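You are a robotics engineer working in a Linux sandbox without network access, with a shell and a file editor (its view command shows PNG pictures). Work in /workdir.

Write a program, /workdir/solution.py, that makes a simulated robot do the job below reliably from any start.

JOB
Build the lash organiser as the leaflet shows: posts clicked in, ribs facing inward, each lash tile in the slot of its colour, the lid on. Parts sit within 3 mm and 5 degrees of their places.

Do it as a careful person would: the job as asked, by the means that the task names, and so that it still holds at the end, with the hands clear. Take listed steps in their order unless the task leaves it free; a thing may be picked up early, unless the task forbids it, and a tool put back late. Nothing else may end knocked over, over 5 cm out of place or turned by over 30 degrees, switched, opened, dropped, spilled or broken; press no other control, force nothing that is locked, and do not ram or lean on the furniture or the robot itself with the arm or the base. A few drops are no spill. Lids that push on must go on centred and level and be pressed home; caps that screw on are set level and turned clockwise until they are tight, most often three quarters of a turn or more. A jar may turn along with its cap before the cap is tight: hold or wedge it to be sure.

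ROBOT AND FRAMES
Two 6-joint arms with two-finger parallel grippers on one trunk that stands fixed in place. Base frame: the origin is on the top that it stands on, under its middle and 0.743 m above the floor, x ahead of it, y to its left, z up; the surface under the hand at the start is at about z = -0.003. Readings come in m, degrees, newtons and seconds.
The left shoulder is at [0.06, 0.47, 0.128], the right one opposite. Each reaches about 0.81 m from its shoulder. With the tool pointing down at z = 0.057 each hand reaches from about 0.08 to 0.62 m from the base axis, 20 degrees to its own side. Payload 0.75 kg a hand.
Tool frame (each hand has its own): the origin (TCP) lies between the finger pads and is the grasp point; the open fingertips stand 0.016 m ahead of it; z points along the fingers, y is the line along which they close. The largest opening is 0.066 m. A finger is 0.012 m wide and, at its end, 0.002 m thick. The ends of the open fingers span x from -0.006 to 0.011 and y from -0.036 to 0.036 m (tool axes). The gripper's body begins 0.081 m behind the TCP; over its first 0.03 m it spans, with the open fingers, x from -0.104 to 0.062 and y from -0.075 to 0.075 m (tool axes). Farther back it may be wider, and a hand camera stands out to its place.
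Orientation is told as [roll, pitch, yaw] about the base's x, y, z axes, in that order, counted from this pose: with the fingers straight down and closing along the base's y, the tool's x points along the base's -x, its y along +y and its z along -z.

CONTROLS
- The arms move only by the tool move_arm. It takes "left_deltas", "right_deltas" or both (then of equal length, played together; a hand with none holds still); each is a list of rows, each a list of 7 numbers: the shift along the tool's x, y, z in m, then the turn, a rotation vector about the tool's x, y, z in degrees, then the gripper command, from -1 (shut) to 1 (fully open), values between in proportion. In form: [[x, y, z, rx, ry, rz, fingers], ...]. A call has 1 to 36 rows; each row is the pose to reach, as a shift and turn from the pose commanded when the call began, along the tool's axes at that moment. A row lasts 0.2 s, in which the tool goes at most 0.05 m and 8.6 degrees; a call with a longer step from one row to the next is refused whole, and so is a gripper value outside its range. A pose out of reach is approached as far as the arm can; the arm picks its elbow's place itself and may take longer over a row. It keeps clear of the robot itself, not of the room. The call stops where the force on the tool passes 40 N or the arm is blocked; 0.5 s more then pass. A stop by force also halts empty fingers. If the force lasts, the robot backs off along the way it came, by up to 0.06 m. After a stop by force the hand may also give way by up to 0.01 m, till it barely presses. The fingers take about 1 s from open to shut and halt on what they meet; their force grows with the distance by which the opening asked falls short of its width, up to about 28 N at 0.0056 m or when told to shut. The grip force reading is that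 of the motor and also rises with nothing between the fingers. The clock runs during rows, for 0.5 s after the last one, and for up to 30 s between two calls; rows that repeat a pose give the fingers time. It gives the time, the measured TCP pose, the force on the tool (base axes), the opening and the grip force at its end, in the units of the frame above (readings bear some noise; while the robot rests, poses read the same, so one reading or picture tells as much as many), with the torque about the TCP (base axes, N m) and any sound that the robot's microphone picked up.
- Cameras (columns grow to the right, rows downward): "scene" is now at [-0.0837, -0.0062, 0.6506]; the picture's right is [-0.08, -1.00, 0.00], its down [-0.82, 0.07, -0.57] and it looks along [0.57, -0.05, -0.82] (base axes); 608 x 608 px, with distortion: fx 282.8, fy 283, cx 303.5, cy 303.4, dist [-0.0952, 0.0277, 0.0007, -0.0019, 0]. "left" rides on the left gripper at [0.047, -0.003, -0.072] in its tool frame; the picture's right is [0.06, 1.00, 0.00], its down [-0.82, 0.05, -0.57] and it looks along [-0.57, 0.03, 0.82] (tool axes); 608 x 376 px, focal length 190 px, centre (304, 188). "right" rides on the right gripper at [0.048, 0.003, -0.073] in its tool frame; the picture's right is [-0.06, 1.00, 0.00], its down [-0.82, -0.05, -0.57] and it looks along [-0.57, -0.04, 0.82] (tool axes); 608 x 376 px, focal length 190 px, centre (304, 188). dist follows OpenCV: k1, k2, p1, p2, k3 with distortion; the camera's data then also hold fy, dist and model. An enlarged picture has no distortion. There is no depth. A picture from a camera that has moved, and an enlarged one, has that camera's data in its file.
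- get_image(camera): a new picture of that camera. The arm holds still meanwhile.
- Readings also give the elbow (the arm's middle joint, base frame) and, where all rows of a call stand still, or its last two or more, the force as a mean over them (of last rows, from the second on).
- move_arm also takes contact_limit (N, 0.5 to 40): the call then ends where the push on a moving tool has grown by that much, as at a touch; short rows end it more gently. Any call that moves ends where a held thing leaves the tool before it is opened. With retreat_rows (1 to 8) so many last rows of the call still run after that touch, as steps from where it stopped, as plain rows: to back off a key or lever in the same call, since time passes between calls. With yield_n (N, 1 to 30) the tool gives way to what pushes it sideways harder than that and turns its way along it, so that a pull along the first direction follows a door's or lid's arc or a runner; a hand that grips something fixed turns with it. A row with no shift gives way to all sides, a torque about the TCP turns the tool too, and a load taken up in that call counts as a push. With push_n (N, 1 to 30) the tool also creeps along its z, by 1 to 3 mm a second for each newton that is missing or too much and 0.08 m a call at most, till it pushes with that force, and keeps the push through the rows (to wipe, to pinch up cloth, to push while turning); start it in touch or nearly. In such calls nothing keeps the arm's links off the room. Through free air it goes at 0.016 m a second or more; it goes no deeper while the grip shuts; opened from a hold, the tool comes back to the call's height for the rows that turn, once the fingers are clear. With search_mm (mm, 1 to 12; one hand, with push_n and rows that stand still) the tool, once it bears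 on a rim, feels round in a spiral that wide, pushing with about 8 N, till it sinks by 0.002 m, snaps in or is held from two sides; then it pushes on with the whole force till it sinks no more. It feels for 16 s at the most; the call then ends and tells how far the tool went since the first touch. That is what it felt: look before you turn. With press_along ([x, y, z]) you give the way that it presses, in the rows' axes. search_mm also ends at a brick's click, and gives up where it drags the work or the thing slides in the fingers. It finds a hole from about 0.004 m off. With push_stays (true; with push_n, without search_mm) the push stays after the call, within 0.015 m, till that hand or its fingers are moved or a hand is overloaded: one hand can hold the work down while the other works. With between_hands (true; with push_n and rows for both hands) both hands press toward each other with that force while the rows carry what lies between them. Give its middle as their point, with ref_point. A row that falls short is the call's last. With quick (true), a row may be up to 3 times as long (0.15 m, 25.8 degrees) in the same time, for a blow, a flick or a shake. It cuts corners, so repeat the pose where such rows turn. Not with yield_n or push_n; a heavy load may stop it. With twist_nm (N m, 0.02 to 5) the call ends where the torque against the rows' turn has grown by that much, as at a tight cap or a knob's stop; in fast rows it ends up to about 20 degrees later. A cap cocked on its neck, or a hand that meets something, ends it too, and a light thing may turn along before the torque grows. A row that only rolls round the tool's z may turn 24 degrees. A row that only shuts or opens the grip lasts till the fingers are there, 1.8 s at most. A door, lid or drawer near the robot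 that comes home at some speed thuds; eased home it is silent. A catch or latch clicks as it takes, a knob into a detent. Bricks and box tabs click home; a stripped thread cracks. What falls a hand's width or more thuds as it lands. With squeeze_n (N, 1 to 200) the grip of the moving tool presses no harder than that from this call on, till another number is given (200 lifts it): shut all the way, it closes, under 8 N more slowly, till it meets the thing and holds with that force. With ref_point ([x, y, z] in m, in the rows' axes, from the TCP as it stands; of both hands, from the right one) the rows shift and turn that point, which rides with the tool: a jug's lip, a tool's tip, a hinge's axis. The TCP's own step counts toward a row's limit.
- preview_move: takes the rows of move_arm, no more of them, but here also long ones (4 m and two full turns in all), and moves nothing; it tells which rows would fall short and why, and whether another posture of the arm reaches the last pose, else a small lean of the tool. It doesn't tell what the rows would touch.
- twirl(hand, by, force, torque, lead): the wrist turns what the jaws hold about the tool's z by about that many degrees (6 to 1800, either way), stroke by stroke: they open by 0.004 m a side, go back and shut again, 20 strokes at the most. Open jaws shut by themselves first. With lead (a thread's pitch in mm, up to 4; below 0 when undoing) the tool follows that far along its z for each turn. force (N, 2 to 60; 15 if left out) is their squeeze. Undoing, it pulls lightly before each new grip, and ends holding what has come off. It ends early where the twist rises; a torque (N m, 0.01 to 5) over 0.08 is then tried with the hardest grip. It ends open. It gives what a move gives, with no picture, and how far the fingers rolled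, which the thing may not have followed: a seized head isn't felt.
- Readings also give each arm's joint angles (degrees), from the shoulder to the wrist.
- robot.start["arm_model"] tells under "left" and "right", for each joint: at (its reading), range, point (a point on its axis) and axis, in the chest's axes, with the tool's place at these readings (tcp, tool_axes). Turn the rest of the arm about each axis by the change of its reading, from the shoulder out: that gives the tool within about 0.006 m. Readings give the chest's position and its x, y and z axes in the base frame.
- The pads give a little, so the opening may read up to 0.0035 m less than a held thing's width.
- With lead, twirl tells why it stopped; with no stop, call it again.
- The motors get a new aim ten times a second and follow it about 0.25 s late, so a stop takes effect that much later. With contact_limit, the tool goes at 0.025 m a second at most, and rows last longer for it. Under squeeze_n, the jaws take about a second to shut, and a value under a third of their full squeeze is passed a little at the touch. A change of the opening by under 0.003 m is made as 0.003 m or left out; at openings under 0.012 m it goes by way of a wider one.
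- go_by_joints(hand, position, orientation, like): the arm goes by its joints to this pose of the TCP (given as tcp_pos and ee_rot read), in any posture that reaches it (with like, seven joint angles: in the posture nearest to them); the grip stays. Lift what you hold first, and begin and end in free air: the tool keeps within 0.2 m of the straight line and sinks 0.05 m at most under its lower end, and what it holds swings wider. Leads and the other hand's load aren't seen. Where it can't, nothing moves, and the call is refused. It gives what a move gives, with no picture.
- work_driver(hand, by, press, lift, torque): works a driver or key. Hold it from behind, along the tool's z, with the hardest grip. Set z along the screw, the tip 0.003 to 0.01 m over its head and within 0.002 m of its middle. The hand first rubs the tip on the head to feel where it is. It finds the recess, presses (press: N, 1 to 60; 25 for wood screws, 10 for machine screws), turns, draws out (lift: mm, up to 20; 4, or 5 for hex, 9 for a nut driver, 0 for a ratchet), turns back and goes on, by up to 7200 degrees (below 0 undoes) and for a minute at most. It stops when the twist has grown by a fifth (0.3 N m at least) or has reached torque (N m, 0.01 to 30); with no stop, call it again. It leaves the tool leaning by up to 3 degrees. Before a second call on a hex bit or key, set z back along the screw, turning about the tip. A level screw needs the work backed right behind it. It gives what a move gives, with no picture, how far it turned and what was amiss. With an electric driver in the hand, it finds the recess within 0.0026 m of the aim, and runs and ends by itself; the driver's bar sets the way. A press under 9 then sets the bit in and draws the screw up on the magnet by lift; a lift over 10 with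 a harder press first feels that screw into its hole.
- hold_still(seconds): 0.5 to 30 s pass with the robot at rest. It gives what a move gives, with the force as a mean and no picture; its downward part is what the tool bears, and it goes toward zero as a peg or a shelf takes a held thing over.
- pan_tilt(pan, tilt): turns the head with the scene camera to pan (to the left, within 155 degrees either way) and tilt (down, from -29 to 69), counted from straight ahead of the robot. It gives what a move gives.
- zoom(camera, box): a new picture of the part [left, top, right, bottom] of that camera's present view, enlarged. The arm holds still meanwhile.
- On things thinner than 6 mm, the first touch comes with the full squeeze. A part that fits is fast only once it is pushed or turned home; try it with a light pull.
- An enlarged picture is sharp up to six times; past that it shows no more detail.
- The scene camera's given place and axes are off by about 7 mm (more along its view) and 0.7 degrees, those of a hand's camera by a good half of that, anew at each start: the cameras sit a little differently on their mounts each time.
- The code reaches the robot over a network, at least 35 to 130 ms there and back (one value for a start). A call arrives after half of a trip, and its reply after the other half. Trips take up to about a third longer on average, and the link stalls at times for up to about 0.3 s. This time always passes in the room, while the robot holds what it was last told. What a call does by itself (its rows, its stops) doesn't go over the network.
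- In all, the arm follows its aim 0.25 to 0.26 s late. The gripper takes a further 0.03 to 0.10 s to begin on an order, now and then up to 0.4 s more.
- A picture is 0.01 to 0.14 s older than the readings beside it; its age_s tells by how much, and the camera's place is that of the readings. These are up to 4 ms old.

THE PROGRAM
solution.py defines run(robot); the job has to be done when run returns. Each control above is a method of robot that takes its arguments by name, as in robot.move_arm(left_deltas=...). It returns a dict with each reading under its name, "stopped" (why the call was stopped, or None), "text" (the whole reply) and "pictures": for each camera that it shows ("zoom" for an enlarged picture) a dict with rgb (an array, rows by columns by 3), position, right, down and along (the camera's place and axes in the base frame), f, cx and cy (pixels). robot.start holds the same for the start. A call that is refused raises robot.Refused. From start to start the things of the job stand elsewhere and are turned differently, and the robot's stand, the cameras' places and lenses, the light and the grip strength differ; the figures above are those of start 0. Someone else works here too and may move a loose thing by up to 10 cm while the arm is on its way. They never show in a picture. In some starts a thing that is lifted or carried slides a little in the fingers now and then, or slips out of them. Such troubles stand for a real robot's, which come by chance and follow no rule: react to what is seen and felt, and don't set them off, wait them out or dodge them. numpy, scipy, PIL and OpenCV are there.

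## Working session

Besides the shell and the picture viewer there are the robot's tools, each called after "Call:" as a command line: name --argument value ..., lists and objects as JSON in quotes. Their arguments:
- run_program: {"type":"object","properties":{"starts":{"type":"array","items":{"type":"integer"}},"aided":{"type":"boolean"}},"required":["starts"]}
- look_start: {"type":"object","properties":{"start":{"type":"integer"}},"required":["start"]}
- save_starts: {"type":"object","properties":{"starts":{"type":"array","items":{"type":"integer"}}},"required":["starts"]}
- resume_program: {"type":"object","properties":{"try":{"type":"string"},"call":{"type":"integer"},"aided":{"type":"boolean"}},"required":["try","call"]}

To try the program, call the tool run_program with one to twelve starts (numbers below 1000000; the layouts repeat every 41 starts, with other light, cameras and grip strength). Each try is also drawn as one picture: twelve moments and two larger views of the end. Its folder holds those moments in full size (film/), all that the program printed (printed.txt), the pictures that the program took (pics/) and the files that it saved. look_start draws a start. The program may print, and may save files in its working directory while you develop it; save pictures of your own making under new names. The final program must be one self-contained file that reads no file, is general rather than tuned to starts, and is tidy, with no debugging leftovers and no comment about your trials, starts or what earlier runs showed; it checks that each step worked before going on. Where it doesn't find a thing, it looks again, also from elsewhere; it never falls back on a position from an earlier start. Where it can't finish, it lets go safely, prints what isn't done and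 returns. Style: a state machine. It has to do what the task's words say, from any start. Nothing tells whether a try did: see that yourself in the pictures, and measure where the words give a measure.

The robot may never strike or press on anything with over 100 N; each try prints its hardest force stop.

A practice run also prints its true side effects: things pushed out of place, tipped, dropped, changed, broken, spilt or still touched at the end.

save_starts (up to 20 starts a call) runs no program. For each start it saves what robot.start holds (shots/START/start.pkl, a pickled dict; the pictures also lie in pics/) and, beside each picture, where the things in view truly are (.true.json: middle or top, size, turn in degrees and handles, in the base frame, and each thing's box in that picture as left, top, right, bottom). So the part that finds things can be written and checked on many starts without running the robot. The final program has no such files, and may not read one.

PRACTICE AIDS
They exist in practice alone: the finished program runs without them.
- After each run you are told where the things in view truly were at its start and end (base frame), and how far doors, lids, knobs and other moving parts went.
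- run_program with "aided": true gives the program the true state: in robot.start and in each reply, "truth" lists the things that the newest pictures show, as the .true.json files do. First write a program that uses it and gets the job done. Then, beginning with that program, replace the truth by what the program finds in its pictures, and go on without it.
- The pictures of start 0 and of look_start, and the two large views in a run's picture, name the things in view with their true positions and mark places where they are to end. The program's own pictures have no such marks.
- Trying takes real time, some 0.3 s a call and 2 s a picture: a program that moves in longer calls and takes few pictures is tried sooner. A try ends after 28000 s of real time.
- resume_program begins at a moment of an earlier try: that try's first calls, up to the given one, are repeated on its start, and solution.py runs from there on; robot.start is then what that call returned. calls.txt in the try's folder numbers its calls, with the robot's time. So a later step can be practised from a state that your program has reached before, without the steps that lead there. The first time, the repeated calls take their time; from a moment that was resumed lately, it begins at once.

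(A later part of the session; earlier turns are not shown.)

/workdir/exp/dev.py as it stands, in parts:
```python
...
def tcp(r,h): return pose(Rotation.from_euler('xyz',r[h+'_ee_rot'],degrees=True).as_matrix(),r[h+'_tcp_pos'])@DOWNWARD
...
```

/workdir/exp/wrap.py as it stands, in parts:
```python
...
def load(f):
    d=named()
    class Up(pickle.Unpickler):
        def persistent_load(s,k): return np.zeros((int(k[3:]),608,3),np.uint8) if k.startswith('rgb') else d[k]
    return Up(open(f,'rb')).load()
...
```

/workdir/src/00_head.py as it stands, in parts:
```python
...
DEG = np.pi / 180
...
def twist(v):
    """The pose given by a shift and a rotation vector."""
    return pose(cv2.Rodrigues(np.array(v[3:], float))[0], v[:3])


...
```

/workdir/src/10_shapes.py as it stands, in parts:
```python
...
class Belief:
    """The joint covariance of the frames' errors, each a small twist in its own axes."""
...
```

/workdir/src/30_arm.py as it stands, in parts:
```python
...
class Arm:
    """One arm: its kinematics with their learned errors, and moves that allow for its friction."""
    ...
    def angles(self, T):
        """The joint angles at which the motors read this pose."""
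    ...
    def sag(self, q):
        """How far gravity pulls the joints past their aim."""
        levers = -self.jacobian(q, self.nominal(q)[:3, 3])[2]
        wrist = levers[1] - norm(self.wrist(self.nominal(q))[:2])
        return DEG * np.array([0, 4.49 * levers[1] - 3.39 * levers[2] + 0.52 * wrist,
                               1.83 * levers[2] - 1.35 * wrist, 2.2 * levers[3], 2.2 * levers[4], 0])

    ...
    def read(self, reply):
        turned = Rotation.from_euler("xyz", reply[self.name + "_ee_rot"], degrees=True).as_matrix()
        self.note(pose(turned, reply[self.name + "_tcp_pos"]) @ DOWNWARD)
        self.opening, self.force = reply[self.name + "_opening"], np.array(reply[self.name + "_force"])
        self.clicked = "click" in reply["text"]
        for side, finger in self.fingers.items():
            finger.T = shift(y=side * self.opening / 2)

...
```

View /workdir/v/a.jpg

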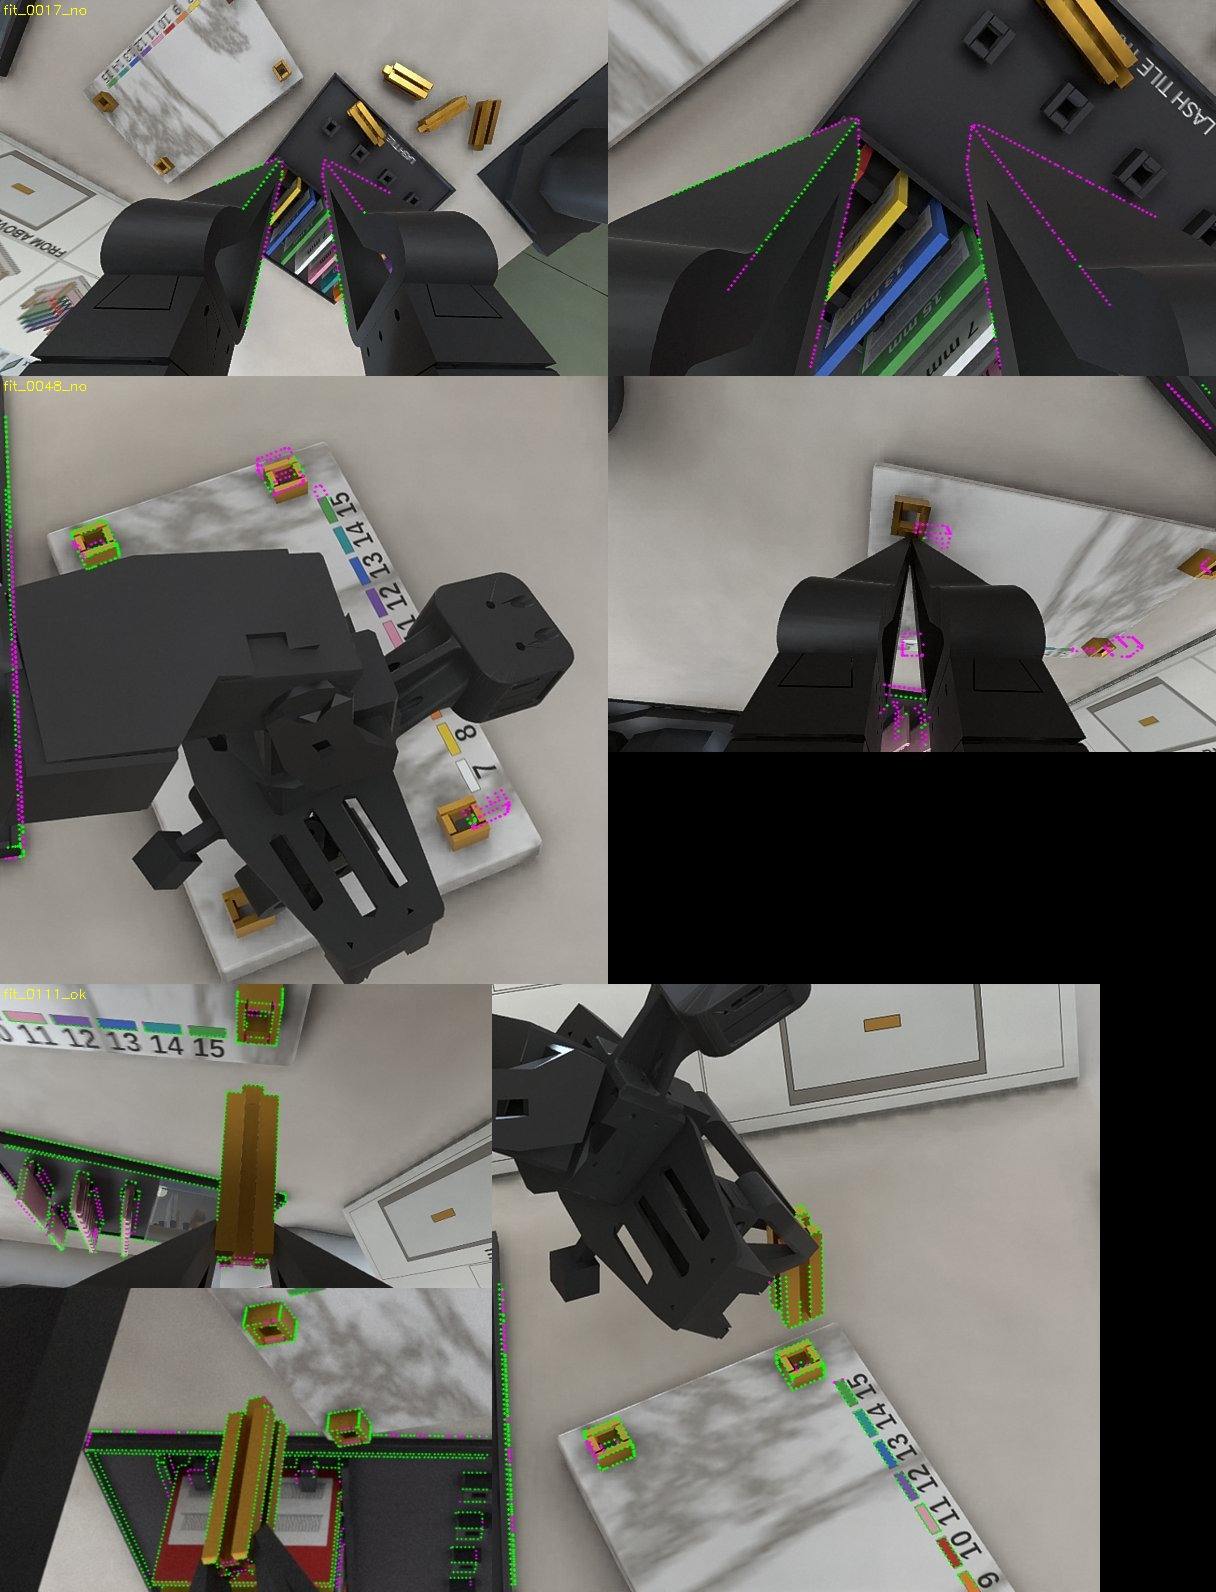

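```bash
cd /workdir && cat > exp/joints.py <<'E'
# joints.py run hand from to
exec(open('/workdir/exp/dev.py').read())
def jointlog(d,h):
    class R: start=pickle.load(open(d+'/start.pkl','rb'))
    A=Arm(R,h,Belief()); out=[]; C=None
    for i,(n,k,r) in enumerate(pickle.load(open(d+'/log.pkl','rb')),1):
        if n=='go_by_joints' and k['hand']==h: C=tcp({h+'_ee_rot':k['orientation'],h+'_tcp_pos':k['position']},h); qp=A.angles(tcp(r,h)); cp=A.angles(C)
        if n=='move_arm' and h+'_deltas' in k and C is not None:
            x=k[h+'_deltas'][-1]; C=C@twist(np.r_[x[:3],np.radians(x[3:6])]); q=A.angles(tcp(r,h))
            if r['stopped']: C=tcp(r,h)
            c=A.angles(C); out.append((i,len(k[h+'_deltas']),(q-qp)/DEG,(c-cp)/DEG,(q-c-A.sag(q))/DEG,r,q)); qp,cp=q,c
    return out
if __name__=='__main__' and len(sys.argv)>3:
    for i,n,dq,dc,e,r,q in jointlog(sys.argv[1],sys.argv[2]):
        if int(sys.argv[3])<=i<=int(sys.argv[4]): print(i,n,r['time'],'dq',dq,'lag',e,r[sys.argv[2]+'_force'])
E
python3 exp/joints.py runs/009_start3 left 69 114; python3 exp/joints.py runs/009_start0 left 112 136
```

```text
69 7 153.8 dq [-0.31  1.53  1.74 -1.94 -2.8   3.91] lag [ 0.29 -0.74 -0.64  0.06  0.35 -0.01] [1.2, 0.3, 2.7]
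70 3 155.0 dq [-0.12  0.23  0.39 -0.3  -0.58  0.4 ] lag [-0.11 -0.83 -0.78  0.62  0.41 -0.81] [1.0, -1.0, 3.0]
71 2 156.1 dq [ 0.24 -0.03  0.55 -0.42 -0.22  0.57] lag [-0.14 -0.92 -0.32  0.31  0.24 -0.36] [1.6, -2.4, 3.3]
72 2 157.1 dq [-0.28  0.09 -0.1  -0.1  -0.18  0.07] lag [ 0.15 -0.91  0.45  0.22 -0.13 -0.  ] [-6.5, 9.0, 1.6]
73 1 157.9 dq [-0.02 -0.02 -0.    0.17 -0.12 -0.08] lag [-0.02 -0.07 -0.01 -0.37 -0.03  0.39] [5.2, -5.4, -0.7]
74 1 158.8 dq [ 0.01 -0.    0.09 -0.06 -0.14  0.1 ] lag [ 0.01 -0.06  0.08 -0.58 -0.12  0.58] [1.3, -3.3, -1.8]
75 1 159.6 dq [0. 0. 0. 0. 0. 0.] lag [ 0.   -0.06 -0.   -0.55 -0.24  0.5 ] [3.5, -5.2, -2.4]
76 1 160.4 dq [0. 0. 0. 0. 0. 0.] lag [ 0.   -0.06 -0.   -0.61 -0.26  0.54] [4.5, -5.1, -1.5]
77 1 161.3 dq [-0.01  0.04 -0.1   0.59  0.2  -0.56] lag [-0.01 -0.02 -0.1  -0.08 -0.09  0.03] [0.0, 1.3, -2.1]
78 7 163.3 dq [ 0.03  0.52 -0.03  0.27 -0.01 -0.1 ] lag [ 0.03 -1.2  -0.04  0.21  0.03 -0.11] [-2.7, 4.2, 3.4]
82 3 165.5 dq [-0.01 -1.12 -0.51  1.4   1.01 -1.95] lag [ 0.02  0.57  0.69 -0.42 -0.21  0.6 ] [1.1, -3.0, -5.4]
86 2 167.7 dq [ 0.23  0.45 -0.18 -1.22  0.07  1.3 ] lag [-0.18 -0.99  0.46  0.29  0.1   0.  ] [-9.3, 10.1, 1.5]
87 3 168.9 dq [-0.12  0.38  0.25 -0.6  -0.53  0.66] lag [ 0.23 -0.94 -0.58  0.58  0.37 -0.51] [1.7, -1.1, 4.1]
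88 8 171.2 dq [ 0.01  0.68  0.18 -0.17 -0.14  0.41] lag [ 0.01 -1.23  0.16 -0.17 -0.08  0.41] [-3.9, 3.5, 2.7]
92 4 173.5 dq [-0.06 -0.98 -1.07  2.13  1.18 -2.86] lag [-0.05  0.75  0.35  0.01 -0.23  0.09] [0.5, -0.7, -6.7]
96 2 175.7 dq [ 0.03  0.19 -0.2   0.34  0.41 -0.33] lag [-0.06 -1.22  0.91 -0.23 -0.34  0.71] [-9.4, 11.0, 1.4]
97 3 176.9 dq [ 0.12  0.68 -0.08 -0.96 -0.43  0.9 ] lag [-0.2  -0.89  0.    0.17  0.23 -0.2 ] [-6.5, 7.0, 1.9]
98 1 177.7 dq [ 0.04 -0.01  0.08  0.21  0.03 -0.38] lag [ 0.06 -0.19  0.13  0.22 -0.26  0.09] [0.1, 1.3, -2.7]
99 1 178.6 dq [-0.02 -0.04  0.09 -0.38  0.4   0.34] lag [-0.01 -0.21  0.14  0.25  0.12 -0.35] [-4.7, 5.2, -0.7]
100 1 179.4 dq [ 0.01  0.04 -0.05 -0.17 -0.55  0.24] lag [ 0.02 -0.14  0.    0.16  0.02 -0.26] [5.5, -5.9, -0.4]
101 1 180.2 dq [-0.   -0.03  0.09 -0.04 -0.08  0.19] lag [ 0.01 -0.2   0.14 -0.39 -0.4   0.25] [1.3, -0.8, -1.7]
102 1 181.1 dq [ 0.02  0.04 -0.04 -0.02  0.12  0.03] lag [ 0.03 -0.13  0.01 -0.09 -0.26  0.45] [1.4, -1.4, -1.7]
103 1 181.9 dq [0. 0. 0. 0. 0. 0.] lag [ 0.01 -0.18  0.05 -0.06 -0.35  0.49] [1.2, -2.4, -0.9]
104 1 182.7 dq [-0.04 -0.03 -0.03  0.11  0.42 -0.45] lag [-0.02 -0.21  0.02  0.06  0.04  0.07] [-2.5, 4.3, -1.1]
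105 1 183.5 dq [ 0.03  0.06 -0.11  0.59 -0.02 -0.04] lag [ 0.04 -0.12 -0.06  0.21  0.4  -0.48] [-1.9, 2.6, -1.7]
106 1 184.3 dq [ 0.   -0.04 -0.11  0.13 -0.06 -0.05] lag [ 0.02 -0.22 -0.06  0.8   0.3  -0.47] [-2.6, 5.0, -1.7]
107 1 185.2 dq [-0.01 -0.03  0.09 -0.28 -0.2   0.04] lag [ 0.01 -0.21  0.14  0.52 -0.16  0.01] [4.8, -5.6, -1.4]
108 1 186.0 dq [ 0.01 -0.03  0.09 -0.31 -0.09  0.07] lag [ 0.03 -0.21  0.14  0.36 -0.36 -0.36] [1.8, -0.4, -1.4]
109 1 186.8 dq [ 0.02  0.06 -0.11  0.02  0.15 -0.03] lag [ 0.04 -0.12 -0.06  0.55 -0.19 -0.54] [1.3, -1.3, -0.9]
110 7 188.9 dq [-0.01  1.    0.01 -0.32 -0.01  0.21] lag [ 0.   -0.91  0.06 -0.18  0.01  0.15] [-6.4, 7.1, 2.9]
111 5 190.5 dq [-0.03  0.    0.12  0.06 -0.09  0.32] lag [-0.02 -1.81 -0.81 -1.05 -0.24  0.24] [-2.7, 2.4, 7.4]
112 5 192.2 dq [ 0.02  0.05 -0.08  0.01  0.11  0.05] lag [-0.   -2.57 -1.38 -1.67 -0.22  0.27] [1.8, -3.9, 15.7]
113 5 193.8 dq [-0.01  0.02 -0.03  0.   -0.   -0.01] lag [-0.01 -3.36 -1.9  -2.29 -0.31  0.25] [-0.3, -0.1, 20.0]
114 5 195.4 dq [-0.08  0.02  0.07  0.1  -0.28 -0.13] lag [-0.09 -4.16 -2.32 -2.82 -0.68  0.1 ] [1.2, -3.3, 22.7]
112 6 191.9 dq [ 0.26  2.05  1.23 -3.97 -2.71  4.59] lag [-0.38 -0.9  -0.11  0.31 -0.26 -0.28] [-2.3, 0.5, 2.0]
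113 3 193.1 dq [-0.    0.36  0.08 -0.76 -0.29  0.55] lag [-0.39 -0.88 -0.56  0.83  0.46 -1.09] [-0.2, -2.3, 4.0]
114 2 194.1 dq [ 0.01  0.09  0.52 -1.31 -0.69  1.6 ] lag [-0.4  -0.84 -0.08 -0.35 -0.14  0.39] [-0.6, -0.7, 3.5]
115 1 194.9 dq [ 0.16 -0.07  0.11  0.52 -0.21 -0.34] lag [ 0.12 -0.12  0.18 -0.06 -0.02  0.38] [0.7, -0.9, -3.0]
116 1 195.7 dq [-0.05  0.07 -0.13 -0.84  0.08  0.36] lag [-0.09  0.01 -0.07  0.11  0.   -0.39] [-1.4, 0.9, -1.2]
117 1 196.5 dq [-0.01 -0.02  0.08 -0.19 -0.14  0.18] lag [-0.05 -0.07  0.15 -0.54 -0.38  0.58] [2.9, -4.5, -1.5]
118 1 197.2 dq [0. 0. 0. 0. 0. 0.] lag [-0.04 -0.06  0.06 -0.52 -0.31  0.52] [3.8, -4.7, -0.4]
119 1 198.0 dq [0. 0. 0. 0. 0. 0.] lag [-0.04 -0.06  0.06 -0.58 -0.34  0.56] [3.1, -4.3, 0.3]
120 1 198.8 dq [0. 0. 0. 0. 0. 0.] lag [-0.04 -0.06  0.06 -0.64 -0.37  0.6 ] [2.5, -3.9, -1.1]
121 1 199.6 dq [0. 0. 0. 0. 0. 0.] lag [-0.04 -0.06  0.06 -0.7  -0.39  0.64] [2.6, -5.4, 0.5]
122 1 200.4 dq [0. 0. 0. 0. 0. 0.] lag [-0.04 -0.06  0.06 -0.76 -0.42  0.68] [3.0, -4.3, -0.5]
123 1 201.2 dq [0. 0. 0. 0. 0. 0.] lag [-0.04 -0.06  0.06 -0.82 -0.45  0.72] [2.8, -4.3, -1.6]
124 1 202.0 dq [ 0.05 -0.01 -0.07  0.94  0.31 -0.4 ] lag [ 0.01 -0.06 -0.01  0.06 -0.17  0.35] [3.9, -4.1, -2.2]
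125 1 202.8 dq [-0.01 -0.01  0.    0.41  0.   -0.52] lag [-0.05 -0.06  0.07  0.99 -0.12 -0.91] [2.1, -2.2, -1.7]
126 1 203.6 dq [-0.05 -0.01  0.07 -0.81 -0.57  0.5 ] lag [-0.09 -0.06  0.13  0.19 -0.67 -0.41] [4.7, -5.9, 0.5]
127 1 204.4 dq [-0.01  0.01 -0.02  0.02  0.01 -0.03] lag [-0.05 -0.04  0.04  0.33 -0.63 -0.54] [5.7, -5.6, -1.0]
128 1 205.2 dq [ 0.04  0.02 -0.04  0.1   0.98  0.14] lag [-0.   -0.03  0.02  0.4   0.26 -0.38] [-1.3, 2.4, -1.1]
129 1 205.9 dq [-0.04 -0.03  0.04  0.09 -0.4  -0.25] lag [-0.08 -0.09  0.1   0.54  0.   -0.21] [1.7, -1.7, -1.4]
130 7 207.9 dq [ 0.04  0.81 -0.02  0.16 -0.12  0.02] lag [-0.   -0.95  0.04  0.12 -0.23  0.06] [-3.3, 4.0, 1.6]
131 5 209.5 dq [-0.    0.15  0.11  0.3   0.21 -0.38] lag [-0.04 -1.45 -0.86 -0.09 -1.05 -0.35] [-0.1, 1.1, 5.7]
132 5 211.1 dq [-0.01 -0.07  0.2  -0.04 -0.25  0.06] lag [-0.05 -2.3  -1.18 -0.31 -1.88 -0.29] [7.1, -8.2, 14.8]
133 5 212.9 dq [ 0.18  0.4  -0.21 -0.15  0.92  0.51] lag [ 0.13 -2.67 -1.9  -0.64 -1.53  0.23] [3.9, -3.4, 15.4]
134 5 214.4 dq [-0.01 -0.02  0.04  0.05 -0.04 -0.19] lag [ 0.13 -3.46 -2.39 -0.77 -2.14  0.03] [6.4, -8.9, 20.9]
135 5 216.0 dq [ 0.01 -0.01  0.02 -0.02 -0.01  0.02] lag [ 0.14 -4.24 -2.88 -0.97 -2.72  0.06] [8.1, -10.6, 24.9]
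136 3 217.2 dq [-0.03  0.07 -0.06  0.09 -0.04 -0.02] lag [-0.07  0.02  0.    0.05 -0.15  0.01] [0.2, 1.1, -1.4]
```

```bash
cd /workdir && ls && wc -l src/* exp/*.py && cat build.py && cat exp/wrap.py
```

```text
build.py
exp
mont.py
pics
runs
shots
solution.py
src
start0
v
   105 src/00_head.py
   194 src/10_shapes.py
   265 src/20_vision.py
   239 src/30_arm.py
    89 src/40_parts.py
   178 src/50_bench.py
   105 src/60_plans.py
   231 src/70_job.py
    63 exp/an1.py
    35 exp/an2.py
    34 exp/an3.py
    24 exp/an4.py
    20 exp/base.py
    62 exp/dev.py
    23 exp/dims1.py
    44 exp/dims2.py
    34 exp/dims3.py
    13 exp/grid.py
    15 exp/joints.py
    29 exp/kin.py
    26 exp/mini.py
    24 exp/offline.py
    99 exp/wrap.py
  1951 total
import sys,glob
# build.py [final] key=value ...
s=''.join(open(f).read() for f in sorted(glob.glob('/workdir/src/*.py')))
if 'final' not in sys.argv:
    opt={a.split('=')[0]:(int(a.split('=')[1]) if a.split('=')[1].isdigit() else a.split('=')[1]) for a in sys.argv[1:]}
    s+=f'\nOPT={opt!r}\n'+open('/workdir/exp/wrap.py').read()
open('/workdir/solution.py','w').write(s); compile(s,'solution.py','exec'); print(len(s.split('\n')),'lines')


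# ================================================================ DEV WRAPPER
import pickle, time, os, sys, traceback, io
np.set_printoptions(precision=2,suppress=True,linewidth=200)
DEV=dict(n=0,log=[],fits=[],t0=time.time(),truth=None,out=None)
def P(*a):
    if DEV['out'] is None: DEV['out']=open('dev.txt','w')
    print(f"[{DEV['n']}]",*a,file=DEV['out'],flush=True)
def md(v): return np.r_[v[:3]/MM,v[3:]/DEG]
class LogRobot:
    def __init__(s,r): s.r=r; s.start=r.start; s.Refused=r.Refused
    def __getattr__(s,n):
        def f(**k):
            try: r=getattr(s.r,n)(**k)
            except s.r.Refused as e: P('REFUSED',n,e); raise
            DEV['n']+=1
            q={a:b for a,b in r.items() if a!='pictures'}; q['pictures']={c:{a:b for a,b in p.items() if a!='rgb'} for c,p in r.get('pictures',{}).items()}
            DEV['log'].append((n,k,q))
            if r.get('stopped'): P('STOPPED',r['stopped'])
            for l in r['text'].split('\n'):
                if any(w in l for w in ('sound','click','thud','heard','microph')): P('SOUND',l)
            return r
        return f
def overlay(fit,k):
    e=fit.edges[k]; im=np.clip(e.view.colour*160,0,255).astype(np.uint8)[...,::-1].copy()
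    o=sum(len(x.pixels) for x in fit.edges[:k])
    for b in set(e.owner):
        B=e.bodies[b]; m=np.flatnonzero(e.owner==b)
        for p,ok in zip(e.view.project(apply(B.world,B.shape.points[e.index[m]])),fit.borne_out[o+m]):
            cv2.circle(im,tuple(np.rint(np.clip(p,-999,9999)*8).astype(int)),6,(0,255,0) if ok else (255,0,255),-1,cv2.LINE_AA,3)
    return im
def savefit(fit,tag):
    ims=[overlay(fit,k) for k in range(len(fit.edges))]; H=max(i.shape[0] for i in ims)
    small=[i for i in ims if i.shape[0]<400]
    if len(small)==2 and len(ims)==3: ims=[cv2.resize(np.vstack(small),(492,608),interpolation=cv2.INTER_AREA)]+[i for i in ims if i.shape[0]>400]
    cv2.imwrite(f"fit_{DEV['n']:04d}_{tag}.jpg",np.hstack([np.pad(i,((0,H-i.shape[0]),(0,0),(0,0))) for i in ims]),[1,85])
    cnt={}
    for e in fit.edges:
        for b in e.owner: cnt[e.bodies[b]]=cnt.get(e.bodies[b],0)+1
    job=DEV.get('job'); key=[b for b in cnt if b is job.part or b is job.bench.foot or (cnt[b]>40 and fit.support(b)<0.45)]
    P('  fit',tag,'sup %.2f sur %.1f n %d'%(fit.support(),fit.surprise,len(fit.noise)),' '.join('%s%s:%.2f/%d'%('*'*(b is job.part),b.name,fit.support(b),cnt[b]) for b in key))
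_acc,_undo=Fit.accept,Fit.undo
Fit.accept=lambda s:(savefit(s,'ok'),_acc(s))[1]
Fit.undo=lambda s:(savefit(s,'no'),_undo(s))[1]
def spy(cls,name,after):
    f=getattr(cls,name)
    def g(s,*a,**k):
        n=DEV['n']; r=f(s,*a,**k); after(s,a,r,DEV['n']-n); return r
    g.__name__=name; setattr(cls,name,g)
def held_miss():
    j=DEV['job']
    if j.part is None or j.part.parent is None or j.bench.foot.parent is None: return ''
    if j.arm.held: return md(j.seat.miss(j.part,j.bench.foot))
    return (apply(j.arm.tool.world,PADS)-apply(j.part.world@j.grip,PADS))/MM if j.grip is not None else ''
spy(Arm,'poise',lambda s,a,r,n:P('  poise calls',n,'above %.1f'%(r/MM),held_miss()))
spy(Arm,'dip',lambda s,a,r,n:P('  dip',held_miss(),'F',s.force))
spy(Arm,'press',lambda s,a,r,n:P('  press',r,'calls',n,held_miss(),'F',[x[2][s.name+'_force'] for x in DEV['log'][-n-1:] if 'time' in x[2]]))
spy(Arm,'grip',lambda s,a,r,n:a[0]==0 and P('  grip %.1f'%(s.opening/MM),held_miss()))
spy(Job,'see_held',lambda s,a,r,n:P('  seen',held_miss(),'inhand',md(untwist(shift(*-PADS)@s.part.T@s.grip@shift(*PADS))),'open %.1f'%(s.arm.opening/MM)))
def named():
    d={k:v for k,v in globals().items() if isinstance(v,Shape)}; d.update(TILES); d.update({'F%d'%k:v for k,v in FINGERS.items()}); d.update({'K'+k:v for k,v in KINDS.items()})
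    d.update({'C'+c.__name__:c for c in (Frame,Part,Seat,Arm,Bench,Belief,Job)}); d['robot']=DEV['robot']; return d
def dump(job,f):
    ids={id(v):k for k,v in named().items()}
    class Pk(pickle.Pickler):
        def persistent_id(s,o):
            if isinstance(o,np.ndarray) and o.dtype==np.uint8: return 'rgb%d'%o.shape[0]
            return ids.get(id(o))
    with open(f,'wb') as h: Pk(h).dump(job)
def load(f):
    d=named()
    class Up(pickle.Unpickler):
        def persistent_load(s,k): return np.zeros((int(k[3:]),608,3),np.uint8) if k.startswith('rgb') else d[k]
    return Up(open(f,'rb')).load()
class Halt(BaseException): pass
def dev_step(s,state):
    b=s.bench; done=sum(x.part is not None for x in b.seats)
    extra=''
    if state.__name__=='choose':
        dump(s,f"state_{DEV['n']:04d}.pkl"); extra=f"done {done} foot {b.foot.world[:3,3]/MM} {yaw_of(b.foot.world)/DEG:.1f} t={time.time()-DEV['t0']:.0f} cpu={time.process_time():.0f}"
        if done>=OPT.get('until',99): P('choose',extra); raise Halt
    if state.__name__=='pick': extra=f"{s.part.name} at {s.part.world[:3,3]/MM} axis {s.part.world[:3,2]} pads {apply(s.grip,PADS)/MM} tilt {np.arctan2(s.grip[2,0],-s.grip[2,2])/DEG:.0f} open {s.opening/MM:.0f} q {np.round(s.arm.angles(s.part.world@s.grip)/DEG)}"
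    P(state.__name__,extra)
    if DEV['n']>OPT.get('calls',3000): raise Halt
    try: return state()
    except Exception as e: P('SETBACK',repr(e)); raise
Job.step=dev_step
def run(robot):
    r=DEV['robot']=LogRobot(robot); pickle.dump(robot.start,open('start.pkl','wb'))
    try:
        if OPT.get('state') and robot.start['time']>1:
            job=DEV['job']=load(OPT['state']); job.run(job.choose)
        else:
            job=DEV['job']=Job(r); job.run()
    except Halt: pass
    except Exception: P(traceback.format_exc()); print(traceback.format_exc()[-600:])
    pickle.dump(DEV['log'],open('log.pkl','wb'))
    b=DEV['job'].bench; print('seated',sum(x.part is not None for x in b.seats),'calls',DEV['n'],'real %.0f'%(time.time()-DEV['t0']))
```

```bash
cd /workdir && cat src/00_head.py src/10_shapes.py
```

```text
"""Builds the lash organiser: posts, side panels, end panels, lash tiles, lid.

The arms are soft and their readings are off by millimetres and degrees, so every grip and
every fit is steered by sight: solid models of the parts are fitted to the edges in the
pictures, and each fit also teaches a model of the arm's error.
"""
import functools
import itertools
from dataclasses import dataclass

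import cv2
import numpy as np
from scipy import ndimage
from scipy.optimize import linear_sum_assignment
from scipy.spatial import ConvexHull
from scipy.spatial.transform import Rotation

MM = 0.001
DEG = np.pi / 180
UP = np.array([0.0, 0.0, 1.0])


class Setback(Exception):
    """A step did not work out and may be tried again."""


# ---------------------------------------------------------------- poses

DOWNWARD = np.diag([-1.0, 1.0, -1.0, 1.0])


def pose(rotation, position):
    T = np.eye(4)
    T[:3, :3], T[:3, 3] = rotation, position
    return T


def shift(x=0.0, y=0.0, z=0.0):
    return pose(np.eye(3), (x, y, z))


def twist(v):
    """The pose given by a shift and a rotation vector."""
    return pose(cv2.Rodrigues(np.array(v[3:], float))[0], v[:3])


def untwist(T):
    return np.r_[T[:3, 3], Rotation.from_matrix(T[:3, :3]).as_rotvec()]


def turn(x=0.0, y=0.0, z=0.0):
    return twist((0, 0, 0, x, y, z))


def inverse(T):
    return pose(T[:3, :3].T, -T[:3, :3].T @ T[:3, 3])


def apply(T, points):
    return np.asarray(points, float) @ T[:3, :3].T + T[:3, 3]


def yaw_of(T):
    return np.arctan2(T[1, 0], T[0, 0])


def wrap(angle, period=2 * np.pi):
    return (angle + period / 2) % period - period / 2


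def norm(v):
    return np.linalg.norm(v, axis=-1)


def unit(v):
    return v / np.maximum(norm(v), 1e-12)[..., None]


def adjoint(T):
    """Turns a small twist in the frame T into the same twist in T's parent frame."""
    R = T[:3, :3]
    return np.block([[R, np.cross(T[:3, 3], R.T).T], [np.zeros((3, 3)), R]])


def spread(mm, degrees):
    """Covariance of a small twist, from its deviations along and about the three axes."""
    return np.diag(np.r_[np.ones(3) * mm * MM, np.ones(3) * degrees * DEG] ** 2)


def about(point, covariance):
    """The covariance of a twist whose turns are about that point rather than the origin."""
    return adjoint(shift(*point)) @ covariance @ adjoint(shift(*point)).T


def eased(count):
    """Shares of a way, up to 1, in steps that are shorter at both ends."""
    steps = np.minimum(np.minimum(np.arange(1, count + 1), np.arange(count, 0, -1) - 0.4), 3)
    return np.cumsum(steps) / steps.sum()


def camera_pose(picture):
    u, _, vt = np.linalg.svd(np.c_[picture["right"], picture["down"], picture["along"]])
    return pose(u @ vt, picture["position"])


# ---------------------------------------------------------------- solid models (mm)

COLOURS = ["white", "yellow", "orange", "red", "pink", "purple", "blue", "teal", "green"]

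# What each material looks like against the table's grey:
# hue and its half width (degrees), least and most saturation, least and most brightness.
LOOKS = {
    "nothing": (0, 180, -1, 2, -1, 9), "robot": (0, 180, -1, 2, -1, 9),
    "finger": (0, 180, -1, 0.4, -1, 0.6), "tray": (0, 180, -1, 0.4, -1, 0.62),
    "marble": (0, 180, -1, 0.2, 0.5, 9), "glass": (0, 180, -1, 2, -1, 9),
    "gold": (38, 20, 0.42, 2, -1, 9), "panel": (316, 48, 0.06, 0.6, 0.15, 9),
    "white": (0, 180, -1, 0.2, 0.45, 9), "yellow": (52, 12, 0.4, 2, 0.15, 9),
    "orange": (24, 11, 0.4, 2, 0.15, 9), "red": (356, 14, 0.5, 2, 0.12, 9),
    "pink": (330, 20, 0.15, 0.6, 0.2, 9), "purple": (268, 22, 0.3, 2, 0.12, 9),
    "blue": (221, 17, 0.35, 2, 0.12, 9), "teal": (187, 18, 0.35, 2, 0.12, 9),
    "green": (122, 30, 0.3, 2, 0.12, 9),
}
MATERIALS = list(LOOKS)
NOTHING, ROBOT, FINGER = 0, 1, 2


def box(material, x, y, z):
    return material, list(itertools.product(x, y, z))


def tapered(material, *levels):
    """A convex solid through rectangles (x range, y range, z)."""
    return material, [p for x, y, z in levels for p in itertools.product(x, y, [z])]


def span(half, middle=0.0):
    return middle - half, middle + half


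def moved(solids, x=0.0, y=0.0, z=0.0, yaw=0.0):
    return [(material, apply(shift(x, y, z) @ turn(z=yaw), corners)) for material, corners in solids]


def fourfold(solid):
    return [moved([solid], yaw=k * np.pi / 2)[0] for k in range(4)]


class Shape:
    """A union of convex solids, with points strung along their edges."""

    FACES, STEP = 14, 0.7 * MM

    def __init__(self, solids, roughness=0.35):
        self.roughness = roughness * MM
        self.material = np.array([MATERIALS.index(material) for material, _ in solids])
        self.corners = [np.array(corners, float) * MM for _, corners in solids]
        self.bounds = np.array([list(itertools.product(*zip(c.min(0), c.max(0)))) for c in self.corners])
        self.planes = np.tile([0.0, 0.0, 0.0, -1.0], (len(solids), self.FACES, 1))
        ends, sharp, count = [], [], 0
        for planes, corners, (material, _) in zip(self.planes, self.corners, solids):
            faces = np.unique(np.round(ConvexHull(corners).equations, 7), axis=0)[:self.FACES]
            planes[:len(faces)] = faces
            on = np.abs(corners @ faces[:, :3].T + faces[:, 3]) < 1e-6
            ends += [(count + i, count + j) for i, j in itertools.combinations(range(len(corners)), 2)
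                     if (on[i] & on[j]).sum() >= 2]
            sharp += [material not in ("marble", "robot")] * (len(ends) - len(sharp))
            count += len(corners)
        edges = np.vstack(self.corners)[np.array(ends)]
        self.outline = np.vstack([np.linspace(a, b, 2 + int(norm(b - a) / (5 * MM))) for a, b in edges])
        self.centre, self.half = (edges.max((0, 1)) + edges.min((0, 1))) / 2, np.ptp(edges, axis=(0, 1)) / 2
        self.ends = np.array(ends)[sharp]
        a, b = np.vstack(self.corners)[self.ends.T]
        pieces = np.maximum((norm(b - a) / self.STEP).astype(int), 1)
        self.edge = np.repeat(np.arange(len(pieces)), pieces)
        self.share = np.concatenate([[]] + [(np.arange(n) + 0.5) / n for n in pieces])
        self.points = a[self.edge] + self.share[:, None] * (b - a)[self.edge]
        self.steps = ((b - a) / pieces[:, None])[self.edge]

    def distance(self, points):
        """Rough least distance of the points from the shape, up to 2 cm; negative if one is inside."""
        points = points[np.all(np.abs(points - self.centre) < self.half + 0.02, axis=1)]
        faces = self.planes.reshape(-1, 4)
        heights = (points @ faces[:, :3].T + faces[:, 3]).reshape(len(points), *self.planes.shape[:2])
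        return heights.max(2).min(initial=0.02)


def separation(A, one, B, other):
    """Rough distance between two shapes at these poses."""
    T = inverse(A) @ B
    return min(one.distance(apply(T, other.outline)), other.distance(apply(inverse(T), one.outline)))


def socket(material):
    return fourfold(tapered(material, ((4.5, 8.5), span(8.5), 0), ((4.5, 8.5), span(8.5), 7.5),
                            ((5.45, 8.5), span(8.5), 10)))


def panel(half_length):
    return [box("panel", span(half_length), span(2), (11, 42)), box("panel", span(half_length - 5.5), span(2), (0, 12))]


def rib(start, end):
    return tapered("panel", ((start, end), (0, 7), 0.01), ((start, end), (0, 7), 39.5),
                   ((start + 1.45, end - 1.45), (0, 7), 42))


def finger(side):
    """The origin is on the pad, level with the tool's."""
    return [tapered("finger", ((-1.7, 8.2), (-0.08 * side, 1.85 * side), 16),
                    ((-26.2, 21.9), (6.84 * side, 31.8 * side), -52)),
            box("robot", (4, 26), (6.5 * side, 27 * side), (-59, -39)),
            box("robot", (-29, 19), (7.5 * side, 31 * side), (-81, -52))]


CORNERS = [(102, 50), (-102, 50), (-102, -50), (102, -50)]
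TRAY = [box("tray", span(139), span(126), (-6, 0))] + [
    box("tray", x, y, (-6, 5)) for side in (-1, 1)
    for x, y in ((span(2, 137 * side), span(126)), (span(139), span(2, 124 * side)))]

FOOT = Shape([box("marble", span(122), (-83, 67), (-16, 0))]
             + [solid for corner in CORNERS for solid in moved(socket("gold"), *corner)]
             + [box(colour, span(8.3, 20 * k - 80), (-65.8, -61.2), (-1, 0.1))
                for k, colour in enumerate(COLOURS) if colour != "white"])
POST = Shape(fourfold(tapered("gold", ((2.57, 9), (2.57, 9), 0), ((2.57, 9), (2.57, 9), 55.1),
                              ((3.9, 8.3), (3.9, 8.3), 58)))
             + [box("gold", span(4.5), span(4.5), (0, 57)),
                tapered("gold", (span(2.75), span(2.75), -9), (span(4), span(4), -7.3), (span(4), span(4), 1))])
SIDE = Shape(panel(97.3) + [rib(max(x + 3.05, -91), min(x + 16.95, 91)) for x in range(-100, 100, 20)])
END = Shape(panel(45.3))
TILES = {colour + " tile": Shape([box(colour, span(47), span(2.55), (0, 64))]) for colour in COLOURS}
LID = Shape([box("gold", span(18), span(6), (24, 36)), box("robot", span(5), span(5), (5, 24)),
             box("glass", span(115), span(63), (0, 6))], roughness=1)
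TILE_TRAY = Shape(TRAY + [box("tray", span(8.5, -81), span(8.5, y), (0, 10)) for y in (-84, -28, 28, 84)]
                  + [box("tray", span(2, x), span(118), (0, 8)) for x in (-3, 99)]
                  + [box("tray", span(5, x), span(118), (0, 12)) for x in (18, 78)], roughness=2)
PANEL_TRAY = Shape(TRAY + [box("tray", span(9, x + 2.5), span(71), (0, 10)) for x in (-23, -67)]
                   + [box("tray", span(6, -107), span(30, y), (0, 10)) for y in (-58, 58)], roughness=2)
GRIPPER = Shape([box("robot", (-30, 30), span(75), (-125, -81)), box("robot", (25, 64), span(24), (-112, -70)),
                 box("robot", (-104, -25), span(26), (-140, -88)), box("robot", span(30), span(35), (-230, -120))])
SURROUNDINGS = Shape([box("robot", (-200, 60), span(55), (-20, 700)), box("robot", (590, 900), span(700), (-20, 300))]
                     + [box("robot", x, span(half, y), (-20, top)) for y in (-470, 470)
                        for x, half, top in (((-140, 165), 105, 12), ((-120, 135), 75, 170))])
FINGERS = {side: Shape(finger(side)) for side in (-1, 1)}


# ---------------------------------------------------------------- frames and what is known of them

class Frame:
    """A pose that hangs on a parent; with a shape it is a body."""

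    def __init__(self, T, parent=None, shape=None, name=""):
        self.T, self.parent, self.shape, self.name = T, parent, shape, name

    @property
    def world(self):
        return self.T if self.parent is None else self.parent.world @ self.T


class Belief:
    """The joint covariance of the frames' errors, each a small twist in its own axes."""

    def __init__(self, doubts=()):
        self.slots, self.covariance = {}, np.zeros((0, 0))
        for frame, doubt in doubts:
            self.doubt(frame, doubt)

    def doubt(self, frame, covariance, keep=1.0):
        """Adds to the frame's covariance, keeping that share of its error so far."""
        if frame not in self.slots:
            self.slots[frame] = slice(len(self.covariance), len(self.covariance) + 6)
            self.covariance = np.pad(self.covariance, (0, 6))
        slot = self.slots[frame]
        self.covariance[slot] *= keep
        self.covariance[:, slot] *= keep
        self.covariance[slot, slot] += covariance
        return frame

    def place(self, frame, T, parent, covariance):
        """Gives the frame a new pose and forgets the old one."""
        frame.T, frame.parent = T, parent
        self.doubt(frame, covariance, keep=0.0)

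    def motion(self, frame):
        """The frame's twist in the base's axes for each error."""
        motion = np.zeros((6, len(self.covariance)))
        while frame is not None:
            if frame in self.slots:
                motion[:, self.slots[frame]] = adjoint(frame.world)
            frame = frame.parent
        return motion

    def rehang(self, frame, parent):
        """Hangs the frame on another parent where it is."""
        change = np.eye(len(self.covariance))
        change[self.slots[frame]] = adjoint(inverse(frame.world)) @ (self.motion(frame) - self.motion(parent))
        self.covariance = change @ self.covariance @ change.T
        frame.T, frame.parent = inverse(parent.world) @ frame.world, parent
```

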